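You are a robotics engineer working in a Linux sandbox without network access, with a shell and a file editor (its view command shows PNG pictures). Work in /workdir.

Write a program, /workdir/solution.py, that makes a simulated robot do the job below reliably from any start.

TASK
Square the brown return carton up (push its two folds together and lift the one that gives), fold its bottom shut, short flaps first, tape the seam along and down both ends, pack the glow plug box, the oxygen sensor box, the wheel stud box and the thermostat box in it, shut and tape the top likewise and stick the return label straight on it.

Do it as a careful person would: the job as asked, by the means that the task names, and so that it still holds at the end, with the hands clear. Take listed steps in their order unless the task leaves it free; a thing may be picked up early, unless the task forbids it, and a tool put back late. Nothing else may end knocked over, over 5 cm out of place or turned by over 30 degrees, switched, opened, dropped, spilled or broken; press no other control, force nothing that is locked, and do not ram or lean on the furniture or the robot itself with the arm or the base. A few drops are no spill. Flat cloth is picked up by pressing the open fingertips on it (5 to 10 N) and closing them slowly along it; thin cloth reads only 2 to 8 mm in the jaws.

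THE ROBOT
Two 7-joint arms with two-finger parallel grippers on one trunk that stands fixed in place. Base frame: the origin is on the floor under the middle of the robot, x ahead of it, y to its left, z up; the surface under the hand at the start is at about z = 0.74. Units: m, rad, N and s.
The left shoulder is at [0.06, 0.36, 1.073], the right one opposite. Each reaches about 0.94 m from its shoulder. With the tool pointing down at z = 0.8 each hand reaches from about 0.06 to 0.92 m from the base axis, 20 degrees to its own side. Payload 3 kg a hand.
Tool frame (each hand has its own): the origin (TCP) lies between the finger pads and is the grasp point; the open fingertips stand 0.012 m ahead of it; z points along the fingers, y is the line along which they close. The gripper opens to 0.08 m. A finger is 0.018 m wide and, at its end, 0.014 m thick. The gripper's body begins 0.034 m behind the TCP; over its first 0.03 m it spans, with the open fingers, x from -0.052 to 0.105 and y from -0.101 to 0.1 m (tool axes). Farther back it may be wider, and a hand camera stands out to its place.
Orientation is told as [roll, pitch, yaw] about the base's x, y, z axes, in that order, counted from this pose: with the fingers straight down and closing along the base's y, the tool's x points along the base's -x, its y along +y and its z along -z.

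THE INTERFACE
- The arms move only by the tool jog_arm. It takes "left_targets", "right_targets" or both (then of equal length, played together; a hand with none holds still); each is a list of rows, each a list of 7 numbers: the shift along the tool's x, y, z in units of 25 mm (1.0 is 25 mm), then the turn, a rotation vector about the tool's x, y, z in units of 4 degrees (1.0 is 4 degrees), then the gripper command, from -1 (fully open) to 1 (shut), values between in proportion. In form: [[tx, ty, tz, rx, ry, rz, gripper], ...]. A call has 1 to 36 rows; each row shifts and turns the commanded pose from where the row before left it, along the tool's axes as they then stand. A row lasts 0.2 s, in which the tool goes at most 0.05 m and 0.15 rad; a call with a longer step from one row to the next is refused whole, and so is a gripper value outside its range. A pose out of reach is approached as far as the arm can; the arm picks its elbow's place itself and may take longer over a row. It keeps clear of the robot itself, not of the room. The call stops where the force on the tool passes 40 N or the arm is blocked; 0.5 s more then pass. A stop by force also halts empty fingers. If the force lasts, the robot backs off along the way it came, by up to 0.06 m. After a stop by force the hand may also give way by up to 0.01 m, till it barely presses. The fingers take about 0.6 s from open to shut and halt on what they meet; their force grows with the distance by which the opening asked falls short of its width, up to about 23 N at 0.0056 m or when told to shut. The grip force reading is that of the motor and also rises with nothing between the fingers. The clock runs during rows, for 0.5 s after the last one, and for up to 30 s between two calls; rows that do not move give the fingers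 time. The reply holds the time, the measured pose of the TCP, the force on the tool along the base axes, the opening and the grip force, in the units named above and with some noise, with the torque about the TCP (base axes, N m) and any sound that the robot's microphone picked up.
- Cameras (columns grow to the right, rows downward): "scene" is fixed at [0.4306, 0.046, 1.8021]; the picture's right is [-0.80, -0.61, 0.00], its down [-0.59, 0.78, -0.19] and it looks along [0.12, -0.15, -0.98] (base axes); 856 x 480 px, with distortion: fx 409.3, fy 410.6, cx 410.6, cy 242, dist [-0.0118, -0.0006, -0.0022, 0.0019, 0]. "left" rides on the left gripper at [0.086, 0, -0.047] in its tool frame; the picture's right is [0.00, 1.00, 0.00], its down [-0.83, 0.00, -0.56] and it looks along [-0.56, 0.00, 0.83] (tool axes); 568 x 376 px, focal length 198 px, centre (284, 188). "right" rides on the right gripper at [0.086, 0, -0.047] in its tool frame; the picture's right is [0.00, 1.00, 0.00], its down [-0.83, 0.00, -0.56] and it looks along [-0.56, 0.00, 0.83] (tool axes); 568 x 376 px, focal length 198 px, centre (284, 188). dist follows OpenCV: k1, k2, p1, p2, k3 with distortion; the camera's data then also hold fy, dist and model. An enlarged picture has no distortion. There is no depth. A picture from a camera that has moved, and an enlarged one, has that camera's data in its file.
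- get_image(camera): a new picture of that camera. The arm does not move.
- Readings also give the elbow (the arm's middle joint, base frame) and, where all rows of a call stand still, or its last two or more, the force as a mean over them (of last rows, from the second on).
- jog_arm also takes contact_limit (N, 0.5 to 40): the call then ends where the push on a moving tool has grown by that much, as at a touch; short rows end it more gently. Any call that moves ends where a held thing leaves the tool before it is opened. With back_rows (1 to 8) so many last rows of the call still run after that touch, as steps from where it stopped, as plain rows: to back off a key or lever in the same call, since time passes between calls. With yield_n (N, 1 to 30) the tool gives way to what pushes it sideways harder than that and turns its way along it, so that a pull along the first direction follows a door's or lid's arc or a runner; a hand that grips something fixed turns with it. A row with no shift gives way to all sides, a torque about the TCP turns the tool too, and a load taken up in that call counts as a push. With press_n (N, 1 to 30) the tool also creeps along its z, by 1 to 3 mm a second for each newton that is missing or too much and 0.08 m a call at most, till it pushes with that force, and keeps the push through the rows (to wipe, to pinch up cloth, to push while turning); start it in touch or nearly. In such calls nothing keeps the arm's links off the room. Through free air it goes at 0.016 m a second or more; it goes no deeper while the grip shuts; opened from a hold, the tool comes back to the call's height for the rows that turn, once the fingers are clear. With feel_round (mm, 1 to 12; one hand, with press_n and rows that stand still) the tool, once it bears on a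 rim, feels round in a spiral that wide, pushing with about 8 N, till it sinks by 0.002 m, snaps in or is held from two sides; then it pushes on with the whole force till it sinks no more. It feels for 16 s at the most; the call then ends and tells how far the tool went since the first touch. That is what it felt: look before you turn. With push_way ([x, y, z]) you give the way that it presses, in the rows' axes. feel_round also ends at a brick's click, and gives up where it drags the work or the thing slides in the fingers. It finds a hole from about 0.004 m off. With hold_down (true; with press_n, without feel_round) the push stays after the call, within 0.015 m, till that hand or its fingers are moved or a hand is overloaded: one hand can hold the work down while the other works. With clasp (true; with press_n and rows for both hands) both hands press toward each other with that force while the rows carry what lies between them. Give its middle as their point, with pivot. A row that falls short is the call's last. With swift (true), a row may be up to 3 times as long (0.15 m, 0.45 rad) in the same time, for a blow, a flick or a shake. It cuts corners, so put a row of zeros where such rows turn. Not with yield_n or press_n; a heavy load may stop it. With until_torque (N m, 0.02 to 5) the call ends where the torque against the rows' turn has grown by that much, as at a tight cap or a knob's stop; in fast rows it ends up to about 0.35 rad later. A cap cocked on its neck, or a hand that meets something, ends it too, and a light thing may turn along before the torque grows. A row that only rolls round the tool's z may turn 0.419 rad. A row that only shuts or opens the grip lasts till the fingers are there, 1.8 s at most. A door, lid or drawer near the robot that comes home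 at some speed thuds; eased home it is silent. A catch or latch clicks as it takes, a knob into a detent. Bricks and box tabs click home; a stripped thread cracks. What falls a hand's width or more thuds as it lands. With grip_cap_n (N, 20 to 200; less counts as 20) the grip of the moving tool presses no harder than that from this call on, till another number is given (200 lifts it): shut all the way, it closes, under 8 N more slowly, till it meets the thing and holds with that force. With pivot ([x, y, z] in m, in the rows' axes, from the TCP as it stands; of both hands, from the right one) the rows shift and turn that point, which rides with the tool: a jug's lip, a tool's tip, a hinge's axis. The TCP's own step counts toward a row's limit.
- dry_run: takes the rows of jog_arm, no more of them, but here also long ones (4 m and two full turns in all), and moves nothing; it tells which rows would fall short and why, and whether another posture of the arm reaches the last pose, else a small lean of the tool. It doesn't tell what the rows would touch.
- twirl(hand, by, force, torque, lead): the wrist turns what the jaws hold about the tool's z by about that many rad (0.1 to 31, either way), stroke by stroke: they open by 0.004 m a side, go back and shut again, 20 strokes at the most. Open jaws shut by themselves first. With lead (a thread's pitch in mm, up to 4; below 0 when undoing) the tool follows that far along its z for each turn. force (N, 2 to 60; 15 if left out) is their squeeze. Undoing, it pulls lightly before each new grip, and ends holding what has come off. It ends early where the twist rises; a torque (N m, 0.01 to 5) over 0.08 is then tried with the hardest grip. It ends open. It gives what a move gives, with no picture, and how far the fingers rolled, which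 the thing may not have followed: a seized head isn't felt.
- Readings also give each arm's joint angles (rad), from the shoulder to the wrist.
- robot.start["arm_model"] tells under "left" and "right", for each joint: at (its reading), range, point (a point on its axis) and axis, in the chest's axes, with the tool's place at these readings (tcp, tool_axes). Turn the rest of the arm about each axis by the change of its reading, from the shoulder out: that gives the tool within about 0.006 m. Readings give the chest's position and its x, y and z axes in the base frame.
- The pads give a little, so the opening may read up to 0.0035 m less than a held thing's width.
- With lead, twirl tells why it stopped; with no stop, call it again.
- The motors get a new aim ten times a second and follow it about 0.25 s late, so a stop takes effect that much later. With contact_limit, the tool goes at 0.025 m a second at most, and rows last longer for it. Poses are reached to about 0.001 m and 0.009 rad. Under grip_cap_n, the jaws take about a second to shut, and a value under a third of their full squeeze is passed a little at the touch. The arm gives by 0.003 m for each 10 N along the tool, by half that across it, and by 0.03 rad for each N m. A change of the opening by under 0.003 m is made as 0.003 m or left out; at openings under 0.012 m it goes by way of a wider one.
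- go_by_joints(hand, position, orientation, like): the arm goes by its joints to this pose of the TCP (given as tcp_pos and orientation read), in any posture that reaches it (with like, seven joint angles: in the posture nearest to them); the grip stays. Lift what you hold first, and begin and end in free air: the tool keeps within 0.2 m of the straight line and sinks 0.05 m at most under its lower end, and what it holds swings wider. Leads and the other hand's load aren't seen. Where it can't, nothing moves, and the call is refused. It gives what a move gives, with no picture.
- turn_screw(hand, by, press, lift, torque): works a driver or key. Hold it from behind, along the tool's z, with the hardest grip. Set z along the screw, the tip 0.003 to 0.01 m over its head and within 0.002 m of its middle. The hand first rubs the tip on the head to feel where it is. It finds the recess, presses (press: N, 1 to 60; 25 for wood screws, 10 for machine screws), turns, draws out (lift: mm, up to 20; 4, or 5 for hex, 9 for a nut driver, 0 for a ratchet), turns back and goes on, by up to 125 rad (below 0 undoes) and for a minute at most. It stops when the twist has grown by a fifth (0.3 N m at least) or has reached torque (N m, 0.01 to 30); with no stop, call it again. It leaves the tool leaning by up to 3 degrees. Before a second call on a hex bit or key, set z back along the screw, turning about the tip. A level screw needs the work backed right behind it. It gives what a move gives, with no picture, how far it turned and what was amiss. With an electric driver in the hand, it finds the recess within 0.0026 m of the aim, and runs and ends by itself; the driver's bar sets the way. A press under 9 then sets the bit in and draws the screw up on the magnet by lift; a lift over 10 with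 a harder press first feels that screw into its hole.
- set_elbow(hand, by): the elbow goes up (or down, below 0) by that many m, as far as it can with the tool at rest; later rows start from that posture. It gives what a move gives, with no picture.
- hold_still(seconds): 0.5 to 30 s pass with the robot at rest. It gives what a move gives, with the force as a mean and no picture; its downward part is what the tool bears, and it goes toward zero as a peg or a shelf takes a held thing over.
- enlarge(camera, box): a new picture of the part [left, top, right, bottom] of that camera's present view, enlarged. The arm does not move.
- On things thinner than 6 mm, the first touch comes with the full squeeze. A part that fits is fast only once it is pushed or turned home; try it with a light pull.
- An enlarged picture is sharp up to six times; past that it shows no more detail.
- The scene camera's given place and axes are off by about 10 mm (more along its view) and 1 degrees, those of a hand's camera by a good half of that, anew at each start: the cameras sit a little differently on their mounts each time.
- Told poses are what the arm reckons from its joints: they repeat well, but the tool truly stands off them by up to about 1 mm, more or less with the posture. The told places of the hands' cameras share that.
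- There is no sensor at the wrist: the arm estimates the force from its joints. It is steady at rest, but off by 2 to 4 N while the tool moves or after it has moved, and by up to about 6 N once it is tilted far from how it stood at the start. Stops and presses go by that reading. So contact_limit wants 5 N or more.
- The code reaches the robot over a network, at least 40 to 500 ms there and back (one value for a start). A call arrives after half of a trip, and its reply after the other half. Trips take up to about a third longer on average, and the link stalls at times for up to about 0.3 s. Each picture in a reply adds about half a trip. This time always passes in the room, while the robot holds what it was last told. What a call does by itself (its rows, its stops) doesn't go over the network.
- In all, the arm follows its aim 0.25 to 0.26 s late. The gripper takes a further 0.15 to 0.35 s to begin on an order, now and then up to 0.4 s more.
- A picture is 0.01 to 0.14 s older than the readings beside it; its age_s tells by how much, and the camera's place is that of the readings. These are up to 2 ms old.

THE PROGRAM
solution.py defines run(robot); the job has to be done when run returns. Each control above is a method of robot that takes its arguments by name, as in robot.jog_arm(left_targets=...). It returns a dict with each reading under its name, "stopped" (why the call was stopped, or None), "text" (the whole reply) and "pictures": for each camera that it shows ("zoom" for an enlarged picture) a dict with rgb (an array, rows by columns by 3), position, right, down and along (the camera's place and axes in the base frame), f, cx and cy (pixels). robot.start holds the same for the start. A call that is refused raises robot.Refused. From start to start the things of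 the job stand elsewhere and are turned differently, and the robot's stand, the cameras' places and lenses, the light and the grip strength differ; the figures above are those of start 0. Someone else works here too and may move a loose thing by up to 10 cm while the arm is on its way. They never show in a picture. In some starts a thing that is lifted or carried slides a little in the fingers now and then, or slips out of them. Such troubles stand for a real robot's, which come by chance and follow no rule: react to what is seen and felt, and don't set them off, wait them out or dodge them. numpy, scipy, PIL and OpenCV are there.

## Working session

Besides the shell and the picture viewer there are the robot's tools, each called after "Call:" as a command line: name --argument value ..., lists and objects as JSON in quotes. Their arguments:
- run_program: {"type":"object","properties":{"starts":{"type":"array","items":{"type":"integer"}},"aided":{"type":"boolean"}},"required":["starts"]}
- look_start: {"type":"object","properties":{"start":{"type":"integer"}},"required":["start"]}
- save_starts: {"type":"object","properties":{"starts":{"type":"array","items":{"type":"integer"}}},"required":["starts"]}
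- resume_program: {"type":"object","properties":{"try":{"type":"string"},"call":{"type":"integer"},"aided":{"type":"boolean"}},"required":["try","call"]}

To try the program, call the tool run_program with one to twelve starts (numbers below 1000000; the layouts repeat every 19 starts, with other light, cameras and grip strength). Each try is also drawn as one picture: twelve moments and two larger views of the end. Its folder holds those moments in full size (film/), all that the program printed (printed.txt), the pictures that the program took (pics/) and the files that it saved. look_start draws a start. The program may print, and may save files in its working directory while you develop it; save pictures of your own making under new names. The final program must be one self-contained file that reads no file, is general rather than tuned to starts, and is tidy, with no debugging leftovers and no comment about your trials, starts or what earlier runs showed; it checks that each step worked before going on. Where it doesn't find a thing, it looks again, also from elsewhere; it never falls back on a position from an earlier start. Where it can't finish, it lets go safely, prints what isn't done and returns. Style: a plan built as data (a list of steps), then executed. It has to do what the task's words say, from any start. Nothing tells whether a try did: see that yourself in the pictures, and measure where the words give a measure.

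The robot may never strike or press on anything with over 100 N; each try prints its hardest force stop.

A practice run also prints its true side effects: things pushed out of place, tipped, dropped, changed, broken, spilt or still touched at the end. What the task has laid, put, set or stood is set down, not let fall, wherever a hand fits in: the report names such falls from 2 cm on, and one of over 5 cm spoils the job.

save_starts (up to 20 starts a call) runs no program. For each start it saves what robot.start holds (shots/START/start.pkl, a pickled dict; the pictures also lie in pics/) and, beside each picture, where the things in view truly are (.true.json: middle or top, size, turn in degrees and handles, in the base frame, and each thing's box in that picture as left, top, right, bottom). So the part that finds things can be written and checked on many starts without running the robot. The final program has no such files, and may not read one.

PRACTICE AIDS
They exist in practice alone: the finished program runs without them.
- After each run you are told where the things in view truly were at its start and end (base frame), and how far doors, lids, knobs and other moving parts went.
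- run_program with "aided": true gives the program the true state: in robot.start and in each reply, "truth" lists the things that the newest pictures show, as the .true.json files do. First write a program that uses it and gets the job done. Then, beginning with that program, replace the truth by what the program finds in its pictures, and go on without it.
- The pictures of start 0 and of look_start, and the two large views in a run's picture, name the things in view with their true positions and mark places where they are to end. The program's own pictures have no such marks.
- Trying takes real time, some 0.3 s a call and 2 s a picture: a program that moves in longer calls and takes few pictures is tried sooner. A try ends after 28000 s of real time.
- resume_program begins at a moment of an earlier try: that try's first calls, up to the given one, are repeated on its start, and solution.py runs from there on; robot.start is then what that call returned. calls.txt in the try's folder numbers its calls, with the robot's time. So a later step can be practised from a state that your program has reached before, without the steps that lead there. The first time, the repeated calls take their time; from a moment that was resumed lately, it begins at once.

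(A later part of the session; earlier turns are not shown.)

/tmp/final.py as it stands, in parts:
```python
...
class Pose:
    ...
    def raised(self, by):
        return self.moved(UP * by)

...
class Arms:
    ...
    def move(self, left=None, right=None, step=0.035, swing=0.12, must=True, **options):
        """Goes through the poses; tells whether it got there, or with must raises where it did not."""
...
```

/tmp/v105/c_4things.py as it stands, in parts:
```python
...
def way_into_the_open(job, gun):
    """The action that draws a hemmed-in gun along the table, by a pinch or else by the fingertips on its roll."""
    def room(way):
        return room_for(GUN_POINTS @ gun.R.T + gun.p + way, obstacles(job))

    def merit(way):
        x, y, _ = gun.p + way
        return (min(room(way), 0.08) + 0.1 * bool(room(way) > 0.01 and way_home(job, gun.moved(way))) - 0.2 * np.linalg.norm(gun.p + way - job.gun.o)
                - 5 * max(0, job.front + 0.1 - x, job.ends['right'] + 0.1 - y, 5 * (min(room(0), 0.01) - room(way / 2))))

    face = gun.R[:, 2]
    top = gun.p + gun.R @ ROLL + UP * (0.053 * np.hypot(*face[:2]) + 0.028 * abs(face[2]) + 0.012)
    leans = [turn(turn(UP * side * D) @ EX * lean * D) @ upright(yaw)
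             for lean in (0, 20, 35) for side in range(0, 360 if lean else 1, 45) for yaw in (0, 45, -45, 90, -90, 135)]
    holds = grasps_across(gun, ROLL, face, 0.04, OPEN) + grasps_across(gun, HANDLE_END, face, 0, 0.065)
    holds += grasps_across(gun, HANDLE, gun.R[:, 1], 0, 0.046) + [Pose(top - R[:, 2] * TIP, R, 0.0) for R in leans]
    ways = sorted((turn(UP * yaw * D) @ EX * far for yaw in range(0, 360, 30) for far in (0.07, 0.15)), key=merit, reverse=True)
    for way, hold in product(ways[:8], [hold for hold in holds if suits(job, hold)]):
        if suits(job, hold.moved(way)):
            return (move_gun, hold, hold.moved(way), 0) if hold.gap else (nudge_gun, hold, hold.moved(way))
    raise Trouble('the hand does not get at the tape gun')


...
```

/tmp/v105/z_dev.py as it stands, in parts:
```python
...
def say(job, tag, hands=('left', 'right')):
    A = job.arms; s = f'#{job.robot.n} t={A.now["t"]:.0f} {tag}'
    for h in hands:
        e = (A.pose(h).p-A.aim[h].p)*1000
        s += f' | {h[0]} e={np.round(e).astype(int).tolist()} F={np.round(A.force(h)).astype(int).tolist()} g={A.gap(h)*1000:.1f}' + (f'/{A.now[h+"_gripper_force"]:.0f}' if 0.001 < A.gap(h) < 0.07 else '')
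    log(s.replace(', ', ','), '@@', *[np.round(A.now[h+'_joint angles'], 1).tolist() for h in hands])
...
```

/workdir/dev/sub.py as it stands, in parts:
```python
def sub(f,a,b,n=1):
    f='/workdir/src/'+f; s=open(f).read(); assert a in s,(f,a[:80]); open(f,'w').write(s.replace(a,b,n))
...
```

View /workdir/runs/109_start14/fail.png

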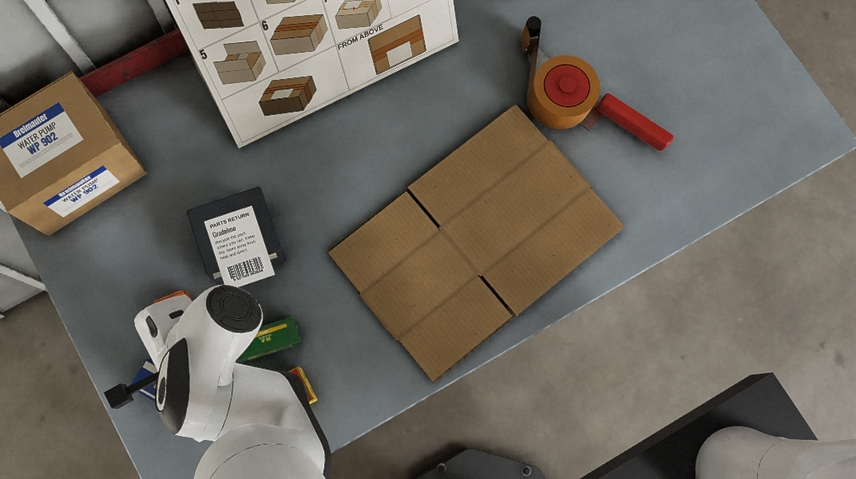

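```bash
cd /workdir && sed -n 20,75p src/b_1poses.py && grep -n "def move" -A48 src/a_core.py && grep -n "def bear_down" -A22 src/*.py
```

```text
ANY_GRASP = ((0, 0.0), (20, 0.0), (0, 0.01), (0, -0.01), (15, 0.0, 16), (15, 0.0, -16), (-20, 0.0), (35, 0.0))
SPLAY = {'short': dict(left=85, right=85), 'long': dict(left=100, right=78)}
GUN_PARTS = ((0.036, 0.009, (0.108, 0.066, 0.058)), (0.036, 0.009, (0.066, 0.108, 0.058)),
             (-0.088, -0.017, (0.13, 0.03, 0.045)), (0.115, -0.04, (0.08, 0.05, 0.056)))
ROLLER, HANDLE, ROLLER_RADIUS = np.array([0.1415, -0.0505, 0.0]), np.array([-0.050, -0.017, -0.002]), 0.012
HANDLE_END, ROLL, GUN_MIDDLE = np.array([-0.138, -0.017, -0.002]), np.array([0.036, 0.009, 0.0]), 0.029
CAMERA, SIGHT = np.array([0.086, 0.0, -0.047]), 22
PINNING = ((0.04, 0.05, -150), (0.06, 0.05, -150), (0.04, 0.04, -179), (0.065, 0.06, -179))
GUN_GRASP = upright(0, -20)
WAY_TO_ELBOW_OUT = [[-0.16, 0.02, -0.1, 2.16, 0.0, 0.97, -0.26], [-1.6, 0.07, 1.35, 2.16, -0.09, 0.97, -0.2], [-1.64, 1.12, 1.75, 2.07, -1.09, 1.51, 0.46]]
ELBOW_OUT_HEIGHT = 1.22
LEANS = [turn(turn(UP * side * D) @ EX * lean * D) @ upright(yaw)
         for lean in (0, 20, 35, 50) for side in range(0, 360 if lean else 1, 45) for yaw in range(-135, 181, 45)]
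HEADINGS = [turn(UP * yaw * D) @ EX for yaw in range(0, 360, 30)]


def sin(degrees):
    return np.sin(degrees * D)


def cos(degrees):
    return np.cos(degrees * D)


def edge_pose(blank, hand, y, z, lean):
    """Shut fingers across the blank's length, their inner edge at (y, z), leaning outward."""
    R = upright(-90 * SIDE[hand], -lean)
    return blank.tips(np.array([0, y, z]) + R[:, 0] * 0.009, R, 0.0)


def sliding_pose(blank, hand, z, lean):
    """Shut fingers on the flat carton; to reach farther the left hand leans toward its shoulder."""
    if hand == 'left' and lean:
        return blank.tips([-0.03, 0.06, z + 0.009 * sin(lean)], upright(135, lean), 0.0)
    return blank.tips([0, -0.095 + 0.12 * SIDE[hand], z], upright(-90 * SIDE[hand], 2), 0.0)


def squaring_poses(blank, angle, squeeze=0.0, below=0.008):
    """Both hands at the folds when the end walls have risen by the angle."""
    shift = -SHIFT * np.clip((angle - 20) / 60, 0, 1)
    lean, z = np.interp(angle, [55, 75], [2, 8]), np.interp(angle, [55, 70], [0.0033, 0.007])
    block = np.array([0.040 * cos(lean) - 0.058 * sin(lean), z + 0.058 * cos(lean) + 0.040 * sin(lean)])
    give = max(0, block[0] + 0.004 / sin(angle) - (block[1] - 0.004) / np.tan(angle * D)) if angle > 30 else 0
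    left = edge_pose(blank, 'left', 0.121 + give - squeeze + shift, z, lean)
    right = edge_pose(blank, 'right', -0.122 - 0.17 * cos(angle) - 0.002 * sin(angle) + squeeze + shift,
                      0.004 + 0.17 * sin(angle) - below, np.interp(angle, [70, 95], [0, 10]))
    return left, right


def hook_pose(blank, angle, press):
    """The right hand on the risen fold: fingertips on the end wall, the gripper's body on the top wall."""
    lean = min(angle - 105, 20)
    rise = min(0.058 * cos(lean) - 0.022 * sin(lean), 0.058 * cos(lean) - 0.043 * sin(lean))
    z = 0.008 + 0.17 * sin(angle) - rise - press
    return edge_pose(blank, 'right', -0.12 - 0.004 / sin(angle) - (z - 0.004) / np.tan(angle * D) - SHIFT, z, -lean)

55:    def moved(self, by):
56-        return Pose(self.p + by, self.R, self.gap)
57-
58-    def raised(self, by):
59-        return self.moved(UP * by)
60-
61-    def backed(self, by):
62-        return self.moved(self.R[:, 2] * -by)
63-
64-    def at_height(self, z):
65-        return self.raised(TABLE + z - self.p[2])
66-
67-    def opened(self, gap):
68-        return Pose(self.p, self.R, gap)
69-
70-
71-class Frame:
72-    """A spot on the table with a heading in degrees; z counts from the table top."""
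73-
74-    def __init__(self, xy, yaw):
75-        self.o, self.yaw, self.R = np.array([xy[0], xy[1], TABLE]), yaw, turn(UP * yaw * D)
76-
77-    def at(self, x, y, z=0.0):
78-        return self.o + self.R @ [x, y, z]
79-
80-    def place(self, points):
81-        return points @ self.R.T + self.o
82-
83-    def local(self, points):
84-        return (points - self.o) @ self.R
85-
86-    def shifted(self, x, y, yaw=0.0):
87-        return Frame(self.at(x, y), self.yaw + yaw)
88-
89-    def toward(self, other, share):
90-        return Frame(self.o + (other.o - self.o) * share, self.yaw + wrap(other.yaw - self.yaw) * share)
91-
92-    def pose(self, p, R, gap=None):
93-        return Pose(self.at(*p), self.R @ R, gap)
94-
95-    def tips(self, p, R, gap=None):
96-        """The pose that has the middle of the fingertips at p."""
97-        return self.pose(np.array(p) - R[:, 2] * TIP, R, gap)
98-
99-
100-# ---------------------------------------------------------------- the arms
101-
102-SHOULDER = {hand: np.array([0.06, 0.36 * side, 1.073]) for hand, side in SIDE.items()}
103-READY = {hand: Pose([0.54, 0.44 * side, 1.08], upright(), OPEN) for hand, side in SIDE.items()}
--
204:    def move(self, left=None, right=None, step=0.035, swing=0.12, must=True, **options):
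205-        """Goes through the poses; tells whether it got there, or with must raises where it did not."""
206-        ways = {hand: way if isinstance(way, list) else [way] for hand, way in (('left', left), ('right', right)) if way}
207-        rows, aims = self.rows(ways, step, swing)
208-        self.heard = ''
209-        for first in range(0, len(next(iter(rows.values()))), 36):
210-            self.now = self.robot.jog_arm(**{hand + '_targets': r[first:first + 36] for hand, r in rows.items()}, **options)
211-            lines = self.now['text'].split('\n')
212-            self.heard += ' '.join(line[6:] for line in lines if line.startswith('heard:'))
213-            why = self.now['stopped'] or next((line for line in lines if 'out of reach' in line), None)
214-            if why:
215-                for hand, r in rows.items():
216-                    self.aim[hand] = self.aim[hand].opened((1 - r[min(first + 35, len(r) - 1)][6]) * 0.04)
217-                self.resync()
218-                if must:
219-                    raise Trouble('a move was cut short: ' + why)
220-                return False
221-        self.aim.update(aims)
222-        return True
223-
224-    def swing_to(self, hand, goal, like=None):
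225-        """Goes by the joints, into the given posture or else into one with the elbow up; tells whether there was a way."""
226-        if like is None:
227-            side, heading = -SIDE[hand], bearing(hand, goal.p)
228-            like = [side * heading * D, 0.3, 0.0, 2.0, 0.0, 0.85, side * (heading - lean_and_yaw(hand, goal)[1]) * D]
229-        angles = Rotation.from_matrix(goal.R @ DOWN).as_euler('xyz')
230-        try:
231-            self.now = self.robot.go_by_joints(hand=hand, position=goal.p.tolist(), orientation=angles.tolist(), like=list(map(float, like)))
232-        except self.robot.Refused:
233-            return False
234-        if self.now['stopped']:
235-            self.resync()
236-            raise Trouble('a swing was cut short: ' + self.now['stopped'])
237-        self.aim[hand] = goal.opened(self.aim[hand].gap)
238-        return True
239-
240-    def pose_at(self, hand, angles):
241-        model, R, t = self.model[hand], np.eye(3), np.zeros(3)
242-        for axis, point, zero, angle in zip(model['axis'], model['point'], model['at'], angles):
243-            axis, point = R @ axis, R @ point + t
244-            Q = turn(axis / np.linalg.norm(axis) * (angle - zero))
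245-            R, t = Q @ R, Q @ (t - point) + point
246-        _, y, z = np.array(model['tool_axes'])
247-        return Pose(R @ model['tcp'] + t + self.now['chest position'], R @ axes(z, y))
248-
249-    def take_posture(self, hand, angles):
250-        """Goes by the joints to these joint angles, in shorter swings if a long one is refused."""
251-        if not self.swing_to(hand, self.pose_at(hand, angles), angles):
252-            if np.abs(self.joints(hand) - angles).max() < 0.3:
src/c_3carton.py:11:def bear_down(job, force, most, *hands):
src/c_3carton.py-12-    """Lowers the hands till each presses with about that force; gives how far each went."""
src/c_3carton.py-13-    arms, sunk = job.arms, dict.fromkeys(hands, 0.0)
src/c_3carton.py-14-    free = {hand: arms.force(hand)[2] for hand in hands}
src/c_3carton.py-15-    while True:
src/c_3carton.py-16-        missing = {hand: force - arms.force(hand)[2] + free[hand] for hand in hands}
src/c_3carton.py-17-        steps = {hand: min(0.003, lack / 3500) for hand, lack in missing.items() if lack > 2}
src/c_3carton.py-18-        if not steps:
src/c_3carton.py-19-            return sunk
src/c_3carton.py-20-        sunk = {hand: sunk[hand] + steps.get(hand, 0) for hand in hands}
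src/c_3carton.py-21-        if max(sunk.values()) > most:
src/c_3carton.py-22-            raise Trouble('there is nothing firm under the fingers')
src/c_3carton.py-23-        arms.move(**{hand: arms.aim[hand].raised(-step) for hand, step in steps.items()})
src/c_3carton.py-24-
src/c_3carton.py-25-
src/c_3carton.py-26-def slide_blank(job):
src/c_3carton.py-27-    """Presses both hands on the flat carton and draws it to where it is to be squared up."""
src/c_3carton.py-28-    arms, goal = job.arms, job.blank_goal
src/c_3carton.py-29-    for _ in range(3):
src/c_3carton.py-30-        blank = job.blank
src/c_3carton.py-31-        if np.linalg.norm(blank.o - goal.o) < 0.01 and abs(blank.yaw - goal.yaw) < 2.5:
src/c_3carton.py-32-            return
src/c_3carton.py-33-        lean = next((lean for lean in (0, 10, 20) if reach_room('left', sliding_pose(blank, 'left', 0, lean)) > 0.02), 30)
```

```bash
cd /workdir && tail -25 runs/109_start14/printed.txt | cut -c1-220
```

```text
(no output)
```

```bash
cd /workdir && ls runs/109_start14/ && cat dev/A && tail -30 runs/109_start14/log.txt | cut -c1-200; cat src/t9.py; sed -n '/^def hemmed_in/,/^def packing_room/p' src/c_2layout.py;  sed -n '/^def fingertip_poses/,/^def /p' src/b_1poses.py
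```

```text
calls.txt
fail.png
film
film.png
job1.pkl
job21.pkl
job47.pkl
log.txt
p0004.pkl
p0005.pkl
p0008.pkl
p0009.pkl
p0012.pkl
p0013.pkl
p0016.pkl
p0017.pkl
p0020.pkl
p0021.pkl
p0026.pkl
p0027.pkl
p0028.pkl
p0029.pkl
p0030.pkl
p0031.pkl
p0032.pkl
p0033.pkl
p0034.pkl
p0035.pkl
p0036.pkl
p0041.pkl
p0044.pkl
p0045.pkl
p0046.pkl
p0047.pkl
p0064.pkl
p0065.pkl
p0078.pkl
p0079.pkl
p0093.pkl
p0094.pkl
p0106.pkl
p0107.pkl
p0117.pkl
p0118.pkl
pics
printed.txt
solution.py
#!/bin/bash
# A run call before after : log lines around a call number
f=$(ls -d /workdir/runs/*_start$1 | tail -1)/log.txt
n=$(awk -v c=$2 '{ if (match($0,/^#[0-9]+/)) { v=substr($0,2,RLENGTH-1)+0; if (v>=c) {print NR; exit} } }' $f)
echo "--- $1"; sed -n "$((n-${3:-4}>0?n-${3:-4}:1)),$((n+${4:-4}))p" $f | grep -v "^TROUBLE a" | sed 's/, /,/g' | cut -c1-${W:-210}
== 0 check the cameras RESUME 1 t=1.3
left 231 right 257 == 1 find the things RESUME 21 t=23.8
== 2 choose where to work RESUME 47 t=54.5
station [ 0.575 -0.2  ] goal [-0.03  0.14] 7 lying [-0.02  0.02] 7
#60   MOVED glow plug box [ 1 56  0] 0
#60 t=84 nudged | l e=[0,1,1] F=[0,-3,1] g=0.0 @@ [0.7, 0.6, -0.4, 2.1, 0.4, 0.5, -3.1]
> glow plug box 0 dir in box [1.  0.2] tool z along 0.0 miss [ 1 -3] turn 0 True
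#74   MOVED oxygen sensor box [30 50  0] 0
#74 t=111 nudged | l e=[0,0,2] F=[0,-2,4] g=0.0 @@ [0.7, 0.6, -0.7, 2.2, 0.8, 1.0, -1.4]
> oxygen sensor box 20 dir in box [0.9 0.5] tool z along -0.33 miss [0 0] turn 0 True
#89   MOVED wheel stud box [58  0  0] 0
#89 t=139 nudged | l e=[-1,0,4] F=[-7,-1,8] g=0.0 @@ [0.3, 0.7, -0.2, 2.2, -0.0, -0.3, -2.9]
> wheel stud box 35 dir in box [-0.1  1. ] tool z along 0.57 miss [0 0] turn 0 True
#102   MOVED thermostat box [ 0 11  8] 0
#102 t=164 nudged | l e=[1,-1,1] F=[-2,-2,4] g=0.0 @@ [0.8, 0.8, -0.5, 1.8, -0.0, 1.4, -0.4]
#103   MOVED thermostat box [ -1 -12  -8] 0
> thermostat box 50 dir in box [1. 0.] tool z along 0.54 miss [  0 -60] turn -1 True
#116   MOVED oxygen sensor box [58  2  0] 1
#116   !jog_arm stopped in row 8 (left hand): F passed its limit at 40 N 
 ~~~~~^^^^^^^^^^^^^^^^^^^^^^^^^^^^^^^^^^^^^^^
  File "solution.py", line 1644, in slide
    job.arms.move(**{hand: goal.raised(-sunk)}, step=0.008)
    ~~~~~~~~~~~~~^^^^^^^^^^^^^^^^^^^^^^^^^^^^^^^^^^^^^^^^^^
  File "solution.py", line 219, in move
    raise Trouble('a move was cut short: ' + why)
<run_path>.Trouble: a move was cut short: stopped in row 8 (left hand): the force on the tool passed its limit at 40 N (the readings are from after the stop); the commanded pose is now the measured on

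#118   S fail carton=[567,-111,742]/-81/0 glow=[603,177,754]/-102/0 thermostat=[511,182,765]/178/0
END 118 t=188
def script(job):
    steps(job, 0, 3); rng = np.random.default_rng(start_id(job)); park(job, 'right')
    for lean, name in zip((0, 20, 35, 50, 35, 0, 0, 20), list(BOXES) + list(BOXES)[1:] + list(BOXES)[:1]):
        box, others = job.boxes[name], job.things(name) + [Block(job.blank.shifted(0, -0.085), (0.272, 0.41, 0.01))]
        poses = [k for k, R in enumerate(LEANS) if abs(R[2, 2] + cos(lean)) < 0.01]
        for _ in range(400):
            h = HEADINGS[rng.integers(12)]; way = h * 0.06; x, y, _ = box.frame.o + way
            pose = fingertip_poses(box.frame.at(0, 0, box.size[2]) - h * 0.006)[poses[rng.integers(len(poses))]]
            if x > job.front + 0.06 and y < job.ends['left'] - 0.07 and all(box.moved(way * s).gap_to(o) > 0.01 for o in others for s in (0.5, 1)) and all(grasp_merit(pose.moved(way * s - UP * 0.012), others) > 0.003 for s in (0, 0.5, 1)): break
        else: log('none', name); continue
        slide(job, 'left', pose, pose.moved(way), 7); locate_box(job, name); new = job.boxes[name]
        log('>', name, lean, 'dir in box', np.round(h @ box.frame.R, 1)[:2], 'tool z along', round(pose.R[:, 2] @ h, 2), 'miss', np.int32((new.frame.o - box.frame.o - way)[:2] * 1000), 'turn', round(wrap(new.frame.yaw - box.frame.yaw, 90)), new.size[2] == box.size[2])
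def hemmed_in(job, name):
    return best_grasp(job.boxes[name], around(job, name), *ANY_GRASP)[1] < 0.003


def way_to_draw(job, name):
    """The poses between which fingertips that press on a hemmed-in box slide it to where it can be taken, if there are any."""
    box, others = job.boxes[name], around(job, name)
    gaps = np.minimum([box.gap_to(other) for other in others], 0.006) - 0.002
    for far, heading in product((0.04, 0.08, 0.13), HEADINGS):
        way = heading * far
        x, y, _ = box.frame.o + way
        if (x > job.front + 0.06 and y < job.ends['left'] - 0.06 and best_grasp(box.moved(way * 0.8), others, *ANY_GRASP)[1] > 0.007
                and all(box.moved(way * share).gap_to(other) > gap for share in (0.25, 0.5, 1) for other, gap in zip(others, gaps))):
            for pose in fingertip_poses(box.frame.at(0, 0, box.size[2]) - heading * 0.006):
                if all(grasp_merit(pose.moved(way * share - UP * 0.012), others) > 0.003 for share in (0, 0.5, 1)):
                    return pose, pose.moved(way)
    return None


def packing_room(job, name, box):
def fingertip_poses(spot):
    """The ways for shut fingers to come just short of a spot from above, the most upright first."""
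    return [Pose(spot + UP * 0.012 - R[:, 2] * TIP, R, 0.0) for R in LEANS]


def box_grasps(box, pitch, off_centre, roll=0):
```

```bash
cd /workdir && python3 - <<'E'
exec(open('/workdir/dev/sub.py').read())
sub('b_1poses.py','for lean in (0, 20, 35, 50) for side','for lean in (0, 20, 35) for side')
sub('c_4things.py',"""    job.arms.move(**{hand: goal.raised(-sunk)}, step=0.008)
    say(job, 'nudged'""","""    job.arms.move(**{hand: goal.raised(-sunk)}, step=0.005, contact_limit=force + 9, must=False)
    say(job, 'nudged'""")
E
grep -n "slide(job" src/*.py; grep -n "def lift_hands" -A8 src/*.py; cat src/F; cat src/c_9plan.py
```

```text
src/c_4things.py:29:def slide(job, hand, pose, goal, force):
src/c_4things.py:80:            slide(job, 'left', *way, 7)
src/t9.py:11:        slide(job, 'left', pose, pose.moved(way), 7); locate_box(job, name); new = job.boxes[name]
src/c_3carton.py:7:def lift_hands(job, by, *hands):
src/c_3carton.py-8-    job.arms.move(**{hand: job.arms.aim[hand].raised(by) for hand in hands or SIDE})
src/c_3carton.py-9-
src/c_3carton.py-10-
src/c_3carton.py-11-def bear_down(job, force, most, *hands):
src/c_3carton.py-12-    """Lowers the hands till each presses with about that force; gives how far each went."""
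src/c_3carton.py-13-    arms, sunk = job.arms, dict.fromkeys(hands, 0.0)
src/c_3carton.py-14-    free = {hand: arms.force(hand)[2] for hand in hands}
src/c_3carton.py-15-    while True:
#!/usr/bin/env python3
"""Final build: sources without the dev lines -> argv[1] (default solution.py)."""
import glob,re,sys,ast,os
os.chdir('/workdir/src')
text=''.join(open(f).read() for f in ['a_core.py']+sorted(glob.glob('b_*.py'))+sorted(glob.glob('c_*.py')))
DEV='say|snap|mark|log|check|check_carton|keep|tired|mishap'
text='\n'.join(l.rstrip() for l in text.split('\n') if not re.match(r'\s*(%s)\('%DEV,l))
text=re.sub(r'\n{4,}','\n\n\n',text).rstrip()+'\n'
text=re.sub(r'\n+(# -{20,} [^\n]*)\n+',r'\n\n\n\1\n\n',text)
tree=ast.parse(text)
import builtins
defs={n.name for n in ast.walk(tree) if isinstance(n,(ast.FunctionDef,ast.ClassDef))}
stores={n.id for n in ast.walk(tree) if isinstance(n,ast.Name) and isinstance(n.ctx,ast.Store)}|{n.arg for n in ast.walk(tree) if isinstance(n,ast.arg)}|{(a.asname or a.name) for n in ast.walk(tree) if isinstance(n,(ast.Import,ast.ImportFrom)) for a in n.names}|{n.name for n in ast.walk(tree) if isinstance(n,ast.ExceptHandler)}
loads={n.id for n in ast.walk(tree) if isinstance(n,ast.Name) and isinstance(n.ctx,ast.Load)}; attrs={n.attr for n in ast.walk(tree) if isinstance(n,ast.Attribute)}
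print('undefined',loads-defs-stores-set(dir(builtins)),'unused',(defs|stores)-loads-attrs-{'_','run','__init__',None})
for f in ast.walk(tree):
    if isinstance(f,ast.FunctionDef):
        s={n.id for n in ast.walk(f) if isinstance(n,ast.Name) and isinstance(n.ctx,ast.Store)}|{n.arg for n in ast.walk(f) if isinstance(n,ast.arg)}; l={n.id for n in ast.walk(f) if isinstance(n,ast.Name) and isinstance(n.ctx,ast.Load)}
        if s-l-{'_','self'}: print('  unused in',f.name,s-l-{'_','self'})
open(sys.argv[1] if len(sys.argv)>1 else '/workdir/solution.py','w').write(text); print(text.count('\n'),'lines, longest',max(map(len,text.split('\n'))))
# ---------------------------------------------------------------- the plan

TRIES = 10
Step = namedtuple('Step', 'name action arguments result')
PLAN = [
    Step('check the cameras', calibrate, (), None),
    Step('find the things', survey, (), None),
    Step('choose where to work', lay_out_work, (), None),
    Step('square the carton up', square_up, (), 'tube'),
    Step('stand it bottom up', stand_up, (MIDDLE_TO_FLAP_END,), 'bottom open'),
    Step('fold the short bottom flaps', fold_short_flaps, ('bottom', -25, 150, 10), 'bottom half shut'),
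    Step('fold the long bottom flaps', fold_long_bottom_flaps, (), 'bottom folded'),
    Step('tape the bottom', tape, ('bottom',), 'bottom taped'),
    Step('lay the carton on its side', lay_down, (), 'on its side'),
    Step('stand it on its bottom', stand_up, (MIDDLE_TO_SHUT,), 'top open'),
    Step('open the top wide', splay_flaps, (), 'top wide open'),
    *(Step('pack the ' + name, pack, (name,), 'top wide open') for name in BOXES),
    Step('fold the short top flaps', fold_short_flaps, ('top', -58, 108, 1), 'top half shut'),
    Step('fold the far top flap', fold_far_top_flap, (), 'one flap left'),
    Step('fold the near top flap', fold_near_top_flap, (), 'top folded'),
    Step('tape the top', tape, ('top',), 'top taped'),
    Step('stick the label on', stick_label, (), 'top taped'),
]


def way_out(hand, pose):
    """Up from the work; a hand that lies flat first draws back along its fingers."""
    back = pose.backed(0.05 if pose.R[2, 2] > -cos(40) else 0.0)
    return [back, within_reach(hand, back.at_height(max(back.p[2] - TABLE, 0.33)))]


def let_go(job):
    """Backs the hands out of the work, puts back what they still hold and parks them, the one on its own side first."""
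    arms = job.arms
    arms.resync()
    carrying = [hand for hand in job.taken_from if arms.holds(hand)]
    ways = {hand: way_out(hand, arms.aim[hand]) for hand in SIDE if hand not in carrying}
    arms.move(**{hand: arms.aim[hand].opened(arms.gap(hand) + 0.025 if arms.holds(hand) else None) for hand in ways}, must=False)
    if not arms.move(**ways, step=0.02, must=False):
        for hand in 2 * list(ways):
            arms.move(**{hand: ways[hand][-1].moved(EY * 0.04 * SIDE[hand])}, step=0.02, must=False)
    for hand in carrying:
        set_down(job, hand, job.taken_from.pop(hand), max(arms.aim[hand].p[2] - TABLE, CARRYING[hand]))
    job.taken_from.clear()
    for hand in sorted(SIDE, key=lambda hand: -SIDE[hand] * arms.aim[hand].p[1]):
        arms.straighten(hand)
        park(job, hand)


def carry_out(job, step, before, failures):
    if failures:
        let_go(job)
    if job.gun_away and (failures < 4 or 'top taped' not in job.taped):
        fetch_gun(job)
    if not step.result:
        return step.action(job)
    if failures and before == 'flat':
        locate_blank(job)
    elif failures:
        see_carton(job, before, step.result)
    make_room(job)
    if job.state == before or step.action in (tape, fold_short_flaps, splay_flaps):
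        job.arms.straighten(*SIDE)
        step.action(job, *step.arguments)
        see_carton(job, *({before, step.result} - {'flat'}))
    if job.state != step.result:
        raise Trouble('the carton is as it was')


def attempt(job, step):
    before = job.state
    for failures in range(TRIES):
        try:
            carry_out(job, step, before, failures)
            return True
        except (Trouble, job.robot.Refused) as trouble:
            print(f'{step.name}: {trouble}')
            log('TROUBLE', trouble)
            tired(job, step, trouble)
            snap(job, f'trouble{job.robot.n}', (job.carton or Frame((0.6, -0.1), 0)).at(0, 0, 0.1), 0.7, show=('carton', 'box', 'gun'))
    return False


def run(robot):
    job = Job(robot)
    for number, step in enumerate(PLAN):
        if not attempt(job, step):
            print('Not done: ' + '; '.join(step.name for step in PLAN[number:]))
            try:
                let_go(job)
            except (Trouble, robot.Refused) as trouble:
                print(f'The hands are not parked: {trouble}')
            return
    print('Not done: put the tape gun back' if job.gun_away else 'The carton is packed, taped and labelled.')
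```

```bash
cd /workdir && sed -n 1,235p src/c_4things.py
```

```text
# ---------------------------------------------------------------- taking things and setting them down


def grip(job, hand, grasp, widths, force=GENTLE):
    """Comes down on a thing from just above, grips it and lifts it a little."""
    arms = job.arms
    arms.move(**{hand: grasp.raised(0.018)}, step=0.012, contact_limit=10)
    arms.move(**{hand: grasp}, step=0.002, contact_limit=9)
    keep(job, hand, 'grasp')
    arms.move(**{hand: grasp.opened(0.0)}, grip_cap_n=force)
    say(job, 'grip', [hand])
    if not any(-0.004 < arms.gap(hand) - width < 0.003 for width in widths):
        raise Trouble('the fingers did not get a proper hold')
    job.taken_from[hand] = grasp
    arms.move(**{hand: grasp.opened(0.0).raised(0.03)}, step=0.01)


def set_down(job, hand, pose, height):
    arms = job.arms
    arms.travel(height, **{hand: pose.opened(0.0).raised(0.025)}, step=0.03)
    arms.move(**{hand: pose.opened(0.0)}, step=0.005, contact_limit=9, must=False)
    say(job, 'set down', [hand])
    arms.move(**{hand: arms.aim[hand].opened(pose.gap)})
    job.taken_from.pop(hand, None)
    away = arms.aim[hand].backed(0.035 if abs(pose.R[2, 1]) > sin(25) else 0.0)
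    arms.move(**{hand: [away, away.raised(0.1)]}, step=0.025)


def slide(job, hand, pose, goal, force):
    """Presses the fingertips on a thing and draws it along the table."""
    job.arms.travel(0.36, **{hand: pose.raised(0.02)})
    job.arms.move(**{hand: pose}, step=0.004, contact_limit=9)
    sunk = bear_down(job, force, 0.03, hand)[hand]
    job.arms.move(**{hand: goal.raised(-sunk)}, step=0.005, contact_limit=force + 9, must=False)
    say(job, 'nudged', [hand])
    lift_hands(job, 0.05, hand)


def hover_over_box(job, name, *styles):
    """Brings the left hand over a box and makes sure that it is still there; gives the grasp for it."""
    arms, seen = job.arms, None
    park(job, 'right')
    for _ in range(5):
        grasp, room = best_grasp(job.boxes[name], around(job, name), *styles)
        if room < 0:
            raise Trouble(f'there is no room to take the {name}')
        above = grasp.raised(0.07).opened(OPEN)
        if seen and np.linalg.norm(above.p - arms.aim['left'].p) < 0.01 and np.linalg.norm(rotvec(above.R.T @ arms.aim['left'].R)) < 8 * D:
            return grasp
        arms.travel(0.25, left=above)
        seen = find_box(look(job, 'left'), name, job.boxes[name].frame.o)
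        check(job, name, seen, 'hover room %.0f' % (room * 1000))
        if seen is None:
            break
        job.boxes[name] = seen
    locate_box(job, name)
    raise Trouble(f'the {name} was not where it had been seen')


def set_aside(job, name, sweep, height):
    grasp = hover_over_box(job, name, *ANY_GRASP)
    there, pose = free_spot(job, name, grasp, sweep)
    grip(job, 'left', grasp, there.size)
    set_down(job, 'left', pose, height)
    job.boxes[name] = there


def make_room(job):
    """Sets aside the boxes that are in the way of the work or too close to be taken; for that the open carton gives way if it must."""
    sweep, packing = whole_sweep(job), job.state == 'top wide open'
    for _ in range(9):
        name = next_to_move(job, sweep)
        if name is None:
            break
        if packing and hemmed_in(job, name) and not way_to_draw(job, name):
            tow_carton(job, spot_away_from(job, name))
        way = hemmed_in(job, name) and way_to_draw(job, name)
        if way:
            park(job, 'right')
            slide(job, 'left', *way, 7)
        else:
            set_aside(job, name, sweep, CARRYING['left'] if packing else 0.15)
        locate_box(job, name)
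    else:
        raise Trouble('the boxes are still in the way')
    if packing and not agree(job.carton, job.station, play=3):
        tow_carton(job, job.station)


def pack(job, name):
    """Sets a box down in the first row of the carton that has room; at the ends the hand rolls to clear the rim."""
    if name not in job.boxes:
        return
    arms, berth = job.arms, BERTHS[name]
    grasp = hover_over_box(job, name, berth[:2])
    size = job.boxes[name].size
    grip(job, 'left', grasp, size)
    width = arms.gap('left')
    mishap(job, name)
    for y, roll in berth.rows:
        def at(z, share, gap=None):
            return inside_pose(job.carton, berth.x, y * share, z, berth.pitch, roll * share, gap)

        down = FLOOR * (2 if roll else 1) + size[2] * cos(roll) + width / 2 * sin(abs(roll)) + 0.0015
        arms.travel(0.26, left=at(0.26, 0), step=0.03)
        keep(job, 'left', 'held')
        arms.move(left=[at(0.2, 0.3), at(down + 0.07, 1)], step=0.02)
        arms.move(left=at(down, 1), step=0.008, contact_limit=12, must=False)
        reached = arms.pose('left').p[2] - TABLE
        say(job, 'in %.0f' % ((reached - down) * 1000), ['left'])
        if reached - down + size[2] < 0.086:
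            for gap in (width + 0.008, width + 0.024) if roll else (width + 0.009,):
                arms.move(left=at(reached, 1, gap))
        arms.move(left=[at(down + 0.07, 1), at(0.25, 0)], step=0.02)
        if not arms.holds('left'):
            del job.taken_from['left']
            locate_box(job, name)
            break
    if name in job.boxes:
        raise Trouble(f'the {name} is not in the carton')


# ---------------------------------------------------------------- the tape

def turn_elbow_out(job, hand):
    """Brings an arm into the posture from which a leaning hand reaches the tape's way or the label."""
    arms = job.arms
    arms.straighten(hand)
    arms.travel(0.2, **{hand: arms.pose_at(hand, WAY_TO_ELBOW_OUT[0])})
    for angles in WAY_TO_ELBOW_OUT:
        arms.take_posture(hand, angles)


def gun_in_place(job, play):
    """The tape gun, if it lies about in its place."""
    view = look_at(job, 'right', job.gun.at(-0.02, 0), 0.27, job.gun.yaw, 0)
    guns = (find_gun(view, spot) for spot in hub_spots(view))
    return next((gun for gun in guns if gun and agree(gun, job.gun, play=play)), None)


def take_gun(job):
    arms = job.arms
    for _ in range(4):
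        turn_elbow_out(job, 'right')
        seen = gun_in_place(job, 5)
        check(job, 'tape gun', seen, 'hover')
        if seen:
            arms.shift_elbow('right', min(-0.01, ELBOW_OUT_HEIGHT - arms.now['right_elbow'][2]))
            arms.move(right=[gun_grasp(seen).raised(0.09), gun_grasp(seen).raised(0.05)])
            job.gun_away = True
            grip(job, 'right', gun_grasp(seen), [0.023], FIRM)
            job.taken_from['right'] = gun_grasp(job.gun)
            return
        locate_gun(job)
    raise Trouble('the tape gun is not where it seems to be')


def guide_gun(job, *way, step=0.008):
    """Moves the roller through spots (y, z, tilt); tells whether tape was heard coming off."""
    job.arms.move(right=[gun_pose(job.carton, *spot) for spot in way], step=step, swing=0.07)
    return 'rip' in job.arms.heard


def tape_wall(job, side, start, end, tilt):
    """Presses the roller on an end wall till the tape takes, and rolls it from one height to another."""
    def roll_to(z, depth, step):
        return guide_gun(job, (side * (LENGTH + ROLLER_RADIUS - depth), z, tilt), step=step)

    roll_to(start, -0.012, 0.012)
    free = job.arms.force('right')
    for depth in np.arange(-0.005, 0.018, 0.0025):
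        took = roll_to(start, depth, 0.004)
        if took or side * (job.arms.force('right') - free) @ job.carton.R[:, 1] > 6:
            break
    log('  wall d=%.1f F=%.1f' % (depth * 1000, side * (job.arms.force('right') - free) @ job.carton.R[:, 1]), took)
    took |= roll_to(start, depth + 0.002, 0.004)
    return [took, any(roll_to(end, depth + more, 0.006) for more in (0.003, 0.0055, 0.008))]


def tape_seam(job, rim, start, end):
    """Rolls along the seam in short stretches, keeping up the pressure."""
    arms = job.arms
    z = rim + ROLLER_RADIUS + 0.012
    guide_gun(job, (start, z, 10))
    free = arms.force('right')[2]
    z -= bear_down(job, TAPE_FORCE, 0.03, 'right')['right']
    took = []
    for y in np.linspace(start, end, 4)[1:]:
        z -= np.clip((TAPE_FORCE - arms.force('right')[2] + free) / 3500, -0.002, 0.002)
        took.append(guide_gun(job, (y, z, 10), step=0.006))
        log('  seam z=%.1f F=%.1f' % ((z - rim - ROLLER_RADIUS) * 1000, arms.force('right')[2] - free), took[-1], end='')
    log()
    return took


def hold_carton(job, pose):
    job.arms.move(left=pose.raised(0.008), step=0.008)
    bear_down(job, 11, 0.025, 'left')
    say(job, 'hold', ['left'])


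def run_strip(job, rim, way_back):
    """Rolls the tape on; tells whether it took everywhere. Meanwhile way_back is kept filled with the moves that lead out again."""
    arms, carton, top, wall = job.arms, job.carton, rim + ROLLER_RADIUS, LENGTH + ROLLER_RADIUS

    def legs(*spots):
        return [{'right': gun_pose(carton, *spot)} for spot in spots]

    guide_gun(job, (-wall - 0.04, rim - 0.03, -50), step=0.02)
    mishap(job, 1)
    say(job, 'beside', ['right'])
    took = tape_wall(job, -1, rim - 0.042, rim - 0.006, -50)
    if not any(took):
        return False
    guide_gun(job, (-wall - 0.004, rim + 0.002, -50), (-wall, top + 0.012, -25))
    way_back[:0] = legs((-wall - 0.08, rim + 0.06, 0))
    took += tape_seam(job, rim, -0.116, -0.035)
    ways = [pinning_way(carton, rim, *spot) for spot in PINNING]
    arms.move(left=[seam_pose(carton, rim + 0.04), ways[0][0]])
    mishap(job, 2)
    took += tape_seam(job, rim, -0.035, 0.116)
    guide_gun(job, (0.120, top + 0.01, 10), (wall, top + 0.007, 40), (wall + 0.01, rim + 0.004, 70))
    way_back[:0] = [{'left': PARK['left']}] + legs((wall + 0.12, rim + 0.02, 70), (wall + 0.05, rim + 0.07, 55), (0.08, rim + 0.07, 10))
    *over, pin = next((way for way in ways if arms.reaches(0.03, left=way + [way[-1].raised(-0.01)])), ways[-1])
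    way_back[:0] = legs((wall + 0.015, rim + 0.006, 70)) + [{'left': pose} for pose in over[-2::-1]]
    arms.move(left=over)
    hold_carton(job, pin)
    took += tape_wall(job, 1, rim - 0.008, rim - 0.043, 70)
    guide_gun(job, (wall + 0.015, rim - 0.043, 70))
    log('  took', np.int32(took))
    mishap(job, 3)
    return all(took)


def tape(job, end):
```

```bash
cd /workdir && sed -n 235,520p src/c_4things.py
```

```text
def tape(job, end):
    """Runs one strip up the right end wall, along the seam and down the left end wall, while the left hand holds the carton."""
    if job.state in job.taped:
        return
    true_up(job, end)
    take_gun(job)
    arms, carton, rim, way_back = job.arms, job.carton, RIM[end], []
    home, beside = gun_grasp(job.gun), gun_pose(carton, -0.275, 0.055, 5)
    aside = home.moved(carton.R @ [0, min(0, -0.44 - carton.local(home.p)[1]), 0.035]).opened(0.0)
    arms.travel(rim + 0.13, left=seam_pose(carton, rim + 0.08))
    arms.shift_elbow('left')
    hold_carton(job, seam_pose(carton, rim))
    mishap(job, 0, arc('right', aside, beside, 0))
    arms.move(right=arc('right', aside, beside, 0), step=0.03, swing=0.14)
    try:
        if run_strip(job, rim, way_back):
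            job.taped.add(end + ' taped')
    finally:
        for leg in way_back:
            arms.move(**leg, step=0.025, swing=0.09, must=False)
        if arms.holds('right'):
            arms.move(right=arc('right', beside, aside, 0), step=0.03, swing=0.12)
            set_down(job, 'right', home, 0)
            job.gun_away = gun_in_place(job, 2.5) is None
    if job.gun_away or end + ' taped' not in job.taped:
        raise Trouble('the tape gun is not in its place' if job.gun_away else 'the tape did not take all along')
    arms.straighten('right')


# ---------------------------------------------------------------- a tape gun that has slipped

def obstacles(job):
    end = job.state.split()[0]
    return job.things() + [Block(job.carton, (2 * WIDTH + 0.01, 2 * LENGTH + 0.01, RIM[end] + (0.005 if end + ' taped' in job.taped else 0.06)))]


def suits(job, pose):
    """Whether the right hand can come to this pose."""
    poses = [pose, pose.backed(0.05), pose.backed(0.05).raised(0.06)]
    return (wrist_room('right', pose) > 15 and reach_room('right', pose) > 0.015 and clearance(poses, obstacles(job)) > 0.007
            and hand_points(pose)[:, 2].min() > TABLE)


def locate_fallen_gun(job):
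    def find(_, spot):
        views = [close_up(job, 'right', look_at(job, 'right', spot, 0.42, *side), spot, 0.22) for side in ((0, 15), (60, -10), (-50, -10))]
        return find_fallen_gun(views, spot)
    return locate(job, 'tape gun', 'right', job.gun.toward(job.carton, 0.3).o, red_spots, find, 0.4)


def clear_height(job, start, goal, load, most):
    """The least height, up to so much over the ends, at which the right hand takes a load (points in its frame) past everything."""
    def room(way):
        return room_for(np.vstack([np.vstack([PALM, load]) @ pose.R.T + pose.p for pose in way]), obstacles(job))

    heights = max(start.p[2], goal.p[2]) - TABLE + np.arange(0.03, most, 0.04)
    return next((height for height in heights if room(arc('right', start, goal, height, 10)[1:-1]) > min(0.015, room([start]))), None)


def move_gun(job, grasp, goal, height):
    job.arms.travel(0.36, right=grasp.backed(0.05))
    grip(job, 'right', grasp, np.arange(0.022, 0.061, 0.005), FIRM)
    set_down(job, 'right', goal, height)


def turn_gun_over(job, gun, grasp):
    """Lifts the gun by its handle's end till it hangs, takes it to its place and lets it sink there with the hub up."""
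    arms, yaw = job.arms, 180 * (grasp.R[:, 1] @ gun.R[:, 1] < 0)
    places = [job.gun.shifted(0, y, by) for by in (0, -20, 20, -40, 40, -60, 60) for y in (0, -0.06)]
    place = next((place for place in places if suits(job, laying_pose(place, yaw, 0).opened(0.046))), None)
    if place is None:
        raise Trouble('there is no room to turn the tape gun over')
    arms.travel(0.36, right=grasp.backed(0.05))
    grip(job, 'right', grasp, [0.023])
    foot, hanging = gun.p + gun.R @ [ROLLER[0], HANDLE_END[1], 0], axes(-UP, grasp.R[:, 1])
    rise = Rotation.align_vectors([UP], [grasp.p - foot])[0].as_rotvec()
    up = [within_reach('right', Pose(foot + turn(rise * share) @ (grasp.p - foot), hanging)) for share in (0.25, 0.5, 0.75, 1)]
    down = [within_reach('right', laying_pose(place, yaw, angle)) for angle in range(90, -1, -10)]
    height = clear_height(job, up[-1], down[0], lattice([-0.06, 0.06], [-0.07, 0.07], [0.1, 0.2, 0.29]), 0.3) or 0.58
    arms.move(right=up, step=0.02)
    arms.travel(height, right=within_reach('right', down[0].raised(0.025)), step=0.02)
    arms.move(right=down, step=0.015)
    say(job, 'laid', ['right'])
    arms.move(right=down[-1].opened(0.046))
    lift_hands(job, 0.1, 'right')


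def lying_frame(gun):
    """The spot and heading of a gun, if it lies flat with its hub up."""
    return Frame(gun.p, np.arctan2(gun.R[1, 0], gun.R[0, 0]) / D) if gun.R[2, 2] > cos(12) and gun.p[2] < TABLE + 0.04 else None


def way_home(job, gun):
    """The action that brings a gun from this pose to its place, with its arguments, if there is room for any."""
    lying, moves = lying_frame(gun), []
    if lying and suits(job, gun_grasp(lying)):
        moves.append((gun_grasp(lying), gun_grasp(job.gun)))
    back = wrap(job.gun.yaw - np.arctan2(gun.R[1, 0], gun.R[0, 0]) / D)
    for grasp in (grasp for grasp in grasps_across(gun, ROLL, gun.R[:, 2], 0.04, OPEN) if suits(job, grasp)):
        moves += [(grasp, tipped_pose(gun, grasp, job.gun, back + by)) for by in sorted(range(-90, 91, 30), key=abs)]
    for grasp, goal in moves:
        load = (GUN_POINTS @ gun.R.T + gun.p - grasp.p) @ grasp.R
        height = suits(job, goal) and clear_height(job, grasp, goal, load, 0.05 if job.carton.local(gun.p)[1] < -LENGTH else 0.3)
        if height:
            return move_gun, grasp, goal, height
    return next(((turn_gun_over, gun, grasp) for grasp in grasps_across(gun, HANDLE_END, gun.R[:, 1], 0, 0.046) if suits(job, grasp)), None)


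def way_into_the_open(job, gun):
    """The action that draws a hemmed-in gun along the table, by a pinch or else by the fingertips on its roll."""
    def room(way):
        return room_for(GUN_POINTS @ gun.R.T + gun.p + way, obstacles(job))

    def merit(way):
        x, y, _ = gun.p + way
        return (min(room(way), 0.08) + 0.1 * bool(room(way) > 0.01 and way_home(job, gun.moved(way))) - 0.2 * np.linalg.norm(gun.p + way - job.gun.o)
                - 5 * max(0, job.front + 0.1 - x, job.ends['right'] + 0.1 - y, 5 * (min(room(0), 0.01) - room(way / 2))))

    face = gun.R[:, 2]
    top = gun.p + gun.R @ ROLL + UP * (0.053 * np.hypot(*face[:2]) + 0.028 * abs(face[2]))
    holds = grasps_across(gun, ROLL, face, 0.04, OPEN) + grasps_across(gun, HANDLE_END, face, 0, 0.065)
    holds += grasps_across(gun, HANDLE, gun.R[:, 1], 0, 0.046) + fingertip_poses(top)
    ways = sorted((heading * far for heading in HEADINGS for far in (0.07, 0.15)), key=merit, reverse=True)
    for way, hold in product(ways[:8], [hold for hold in holds if suits(job, hold)]):
        if suits(job, hold.moved(way)):
            return (move_gun, hold, hold.moved(way), 0) if hold.gap else (slide, 'right', hold, hold.moved(way), 10)
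    raise Trouble('the hand does not get at the tape gun')


def fetch_gun(job):
    """Finds the tape gun after it has slipped, and lays it back in its place."""
    for _ in range(7):
        gun = locate_fallen_gun(job)
        if lying_frame(gun) and agree(lying_frame(gun), job.gun, play=2.5):
            job.gun_away = False
            return
        action, *arguments = way_home(job, gun) or way_into_the_open(job, gun)
        log('  ', action.__name__ + '_gun')
        action(job, *arguments)
        job.arms.straighten('right')
    raise Trouble('the tape gun is not back in its place')


# ---------------------------------------------------------------- the label

def take_label(job):
    arms = job.arms
    turn_elbow_out(job, 'left')
    locate_label(job)
    label = job.label
    arms.travel(0.25, left=label_pose(label, -0.10, 0.2, 0.024))
    arms.move(left=label_pose(label, -0.07, 0.082, 0.024), step=0.02)
    arms.move(left=label_pose(label, -0.040, 0.075, 0.024), step=0.008)
    arms.move(left=label_pose(label, -0.038, 0.091, 0.024), step=0.005)
    arms.move(left=label_pose(label, -0.038, 0.091, 0.0), grip_cap_n=FIRM)
    say(job, 'label', ['left'])
    arms.move(left=[label_pose(label, x, z, 0.0) for x, z in ((-0.048, 0.1), (-0.06, 0.13))], step=0.005)
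    arms.move(left=label_pose(label, -0.06, 0.22, 0.0), step=0.012)


def dab(job, spot, x, y):
    """Presses a spot of the label down with the right hand's fingertips."""
    job.arms.move(right=[job.arms.aim['right'].at_height(LID + 0.04), dab_pose(spot, x, y, LID + 0.025), dab_pose(spot, x, y, LID + 0.005)], step=0.015)
    bear_down(job, 8, 0.016, 'right')


def lay_label(job, spot):
    """Lays the label's free end on the spot, pins it there and lets go of the other end."""
    arms = job.arms
    arms.travel(0.25, left=label_pose(spot, -0.004, LID + 0.11, 0.0), step=0.025)
    arms.move(left=label_pose(spot, -0.004, LID + 0.075, 0.0), step=0.01)
    arms.move(left=[label_pose(spot, x, LID + z, 0.0, tilt) for x, z, tilt in ((-0.022, 0.05, 43), (-0.031, 0.03, 46))], step=0.004)
    job.label_laid = True
    arms.travel(0.25, right=dab_pose(spot, 0.1, 0, LID + 0.06))
    dab(job, spot, 0.042, 0)
    arms.move(left=label_pose(spot, -0.027, LID + 0.035, 0.014, 46))
    arms.move(left=label_pose(spot, -0.085, LID + 0.033, 0.014, 46), step=0.004)


def stick_label(job):
    """Lays the label along the near flap, presses all of it down and checks that it lies straight."""
    spot = job.carton.shifted(-0.043, 0.006, -90)
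    if not job.label_laid:
        take_label(job)
        lay_label(job, spot)
    park(job, 'left')
    bring(job, LID + 0.05, right=dab_pose(spot, 0.01, 0, LID + 0.04))
    for x, y in ((0.01, 0), (-0.02, 0), (-0.045, 0.02), (-0.045, -0.02), (0.045, -0.02), (0.045, 0.02)):
        dab(job, spot, x, y)
    middle = spot.at(0, 0, LID)
    seen = find_label(close_up(job, 'right', look_at(job, 'right', middle, 0.42), middle, 0.13), middle, LID)
    log('label', seen and (np.round(spot.local(seen.o) * 1000), round(wrap(seen.yaw - spot.yaw, 180), 1)))
    job.label_laid = seen is not None
    if seen is None or abs(wrap(seen.yaw - spot.yaw, 180)) > 7:
        raise Trouble('the label does not lie straight on the carton')
```

```bash
cd /workdir && mkdir -p src/old/v110 && cp src/*.py src/old/v110/ && src/F && head -40 solution.py && grep -n "truth\|pickle\|open(\|imwrite\|\.save(" solution.py; grep -n "#" solution.py | grep -v "# -----" | head
```

```text
undefined set() unused set()
2087 lines, longest 166
from collections import namedtuple
from itertools import combinations, product

import cv2
import numpy as np
from scipy.optimize import least_squares, minimize
from scipy.spatial.transform import Rotation


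# ---------------------------------------------------------------- geometry

D = np.pi / 180
TABLE = 0.74
EX, EY, UP = np.eye(3)
DOWN = np.diag([-1.0, 1.0, -1.0])
SIDE = {'left': 1, 'right': -1}
TIP = 0.012
OPEN = 0.08


class Trouble(Exception):
    """A step could not be done."""


def turn(vector):
    return Rotation.from_rotvec(vector).as_matrix()


def rotvec(matrix):
    return Rotation.from_matrix(matrix).as_rotvec()


def axes(z, y):
    """The tool axes with the fingers along z, closing as nearly along y as they can."""
    z = np.array(z, float) / np.linalg.norm(z)
    y = y - z * (y @ z)
    y = y / np.linalg.norm(y)
    return np.column_stack([np.cross(y, z), y, z])


1911:def way_into_the_open(job, gun):
1939:        action, *arguments = way_home(job, gun) or way_into_the_open(job, gun)
781:    counted[::2, ::2] = True  # What may be print or a dim side counts only a quarter as much as bare table.
```

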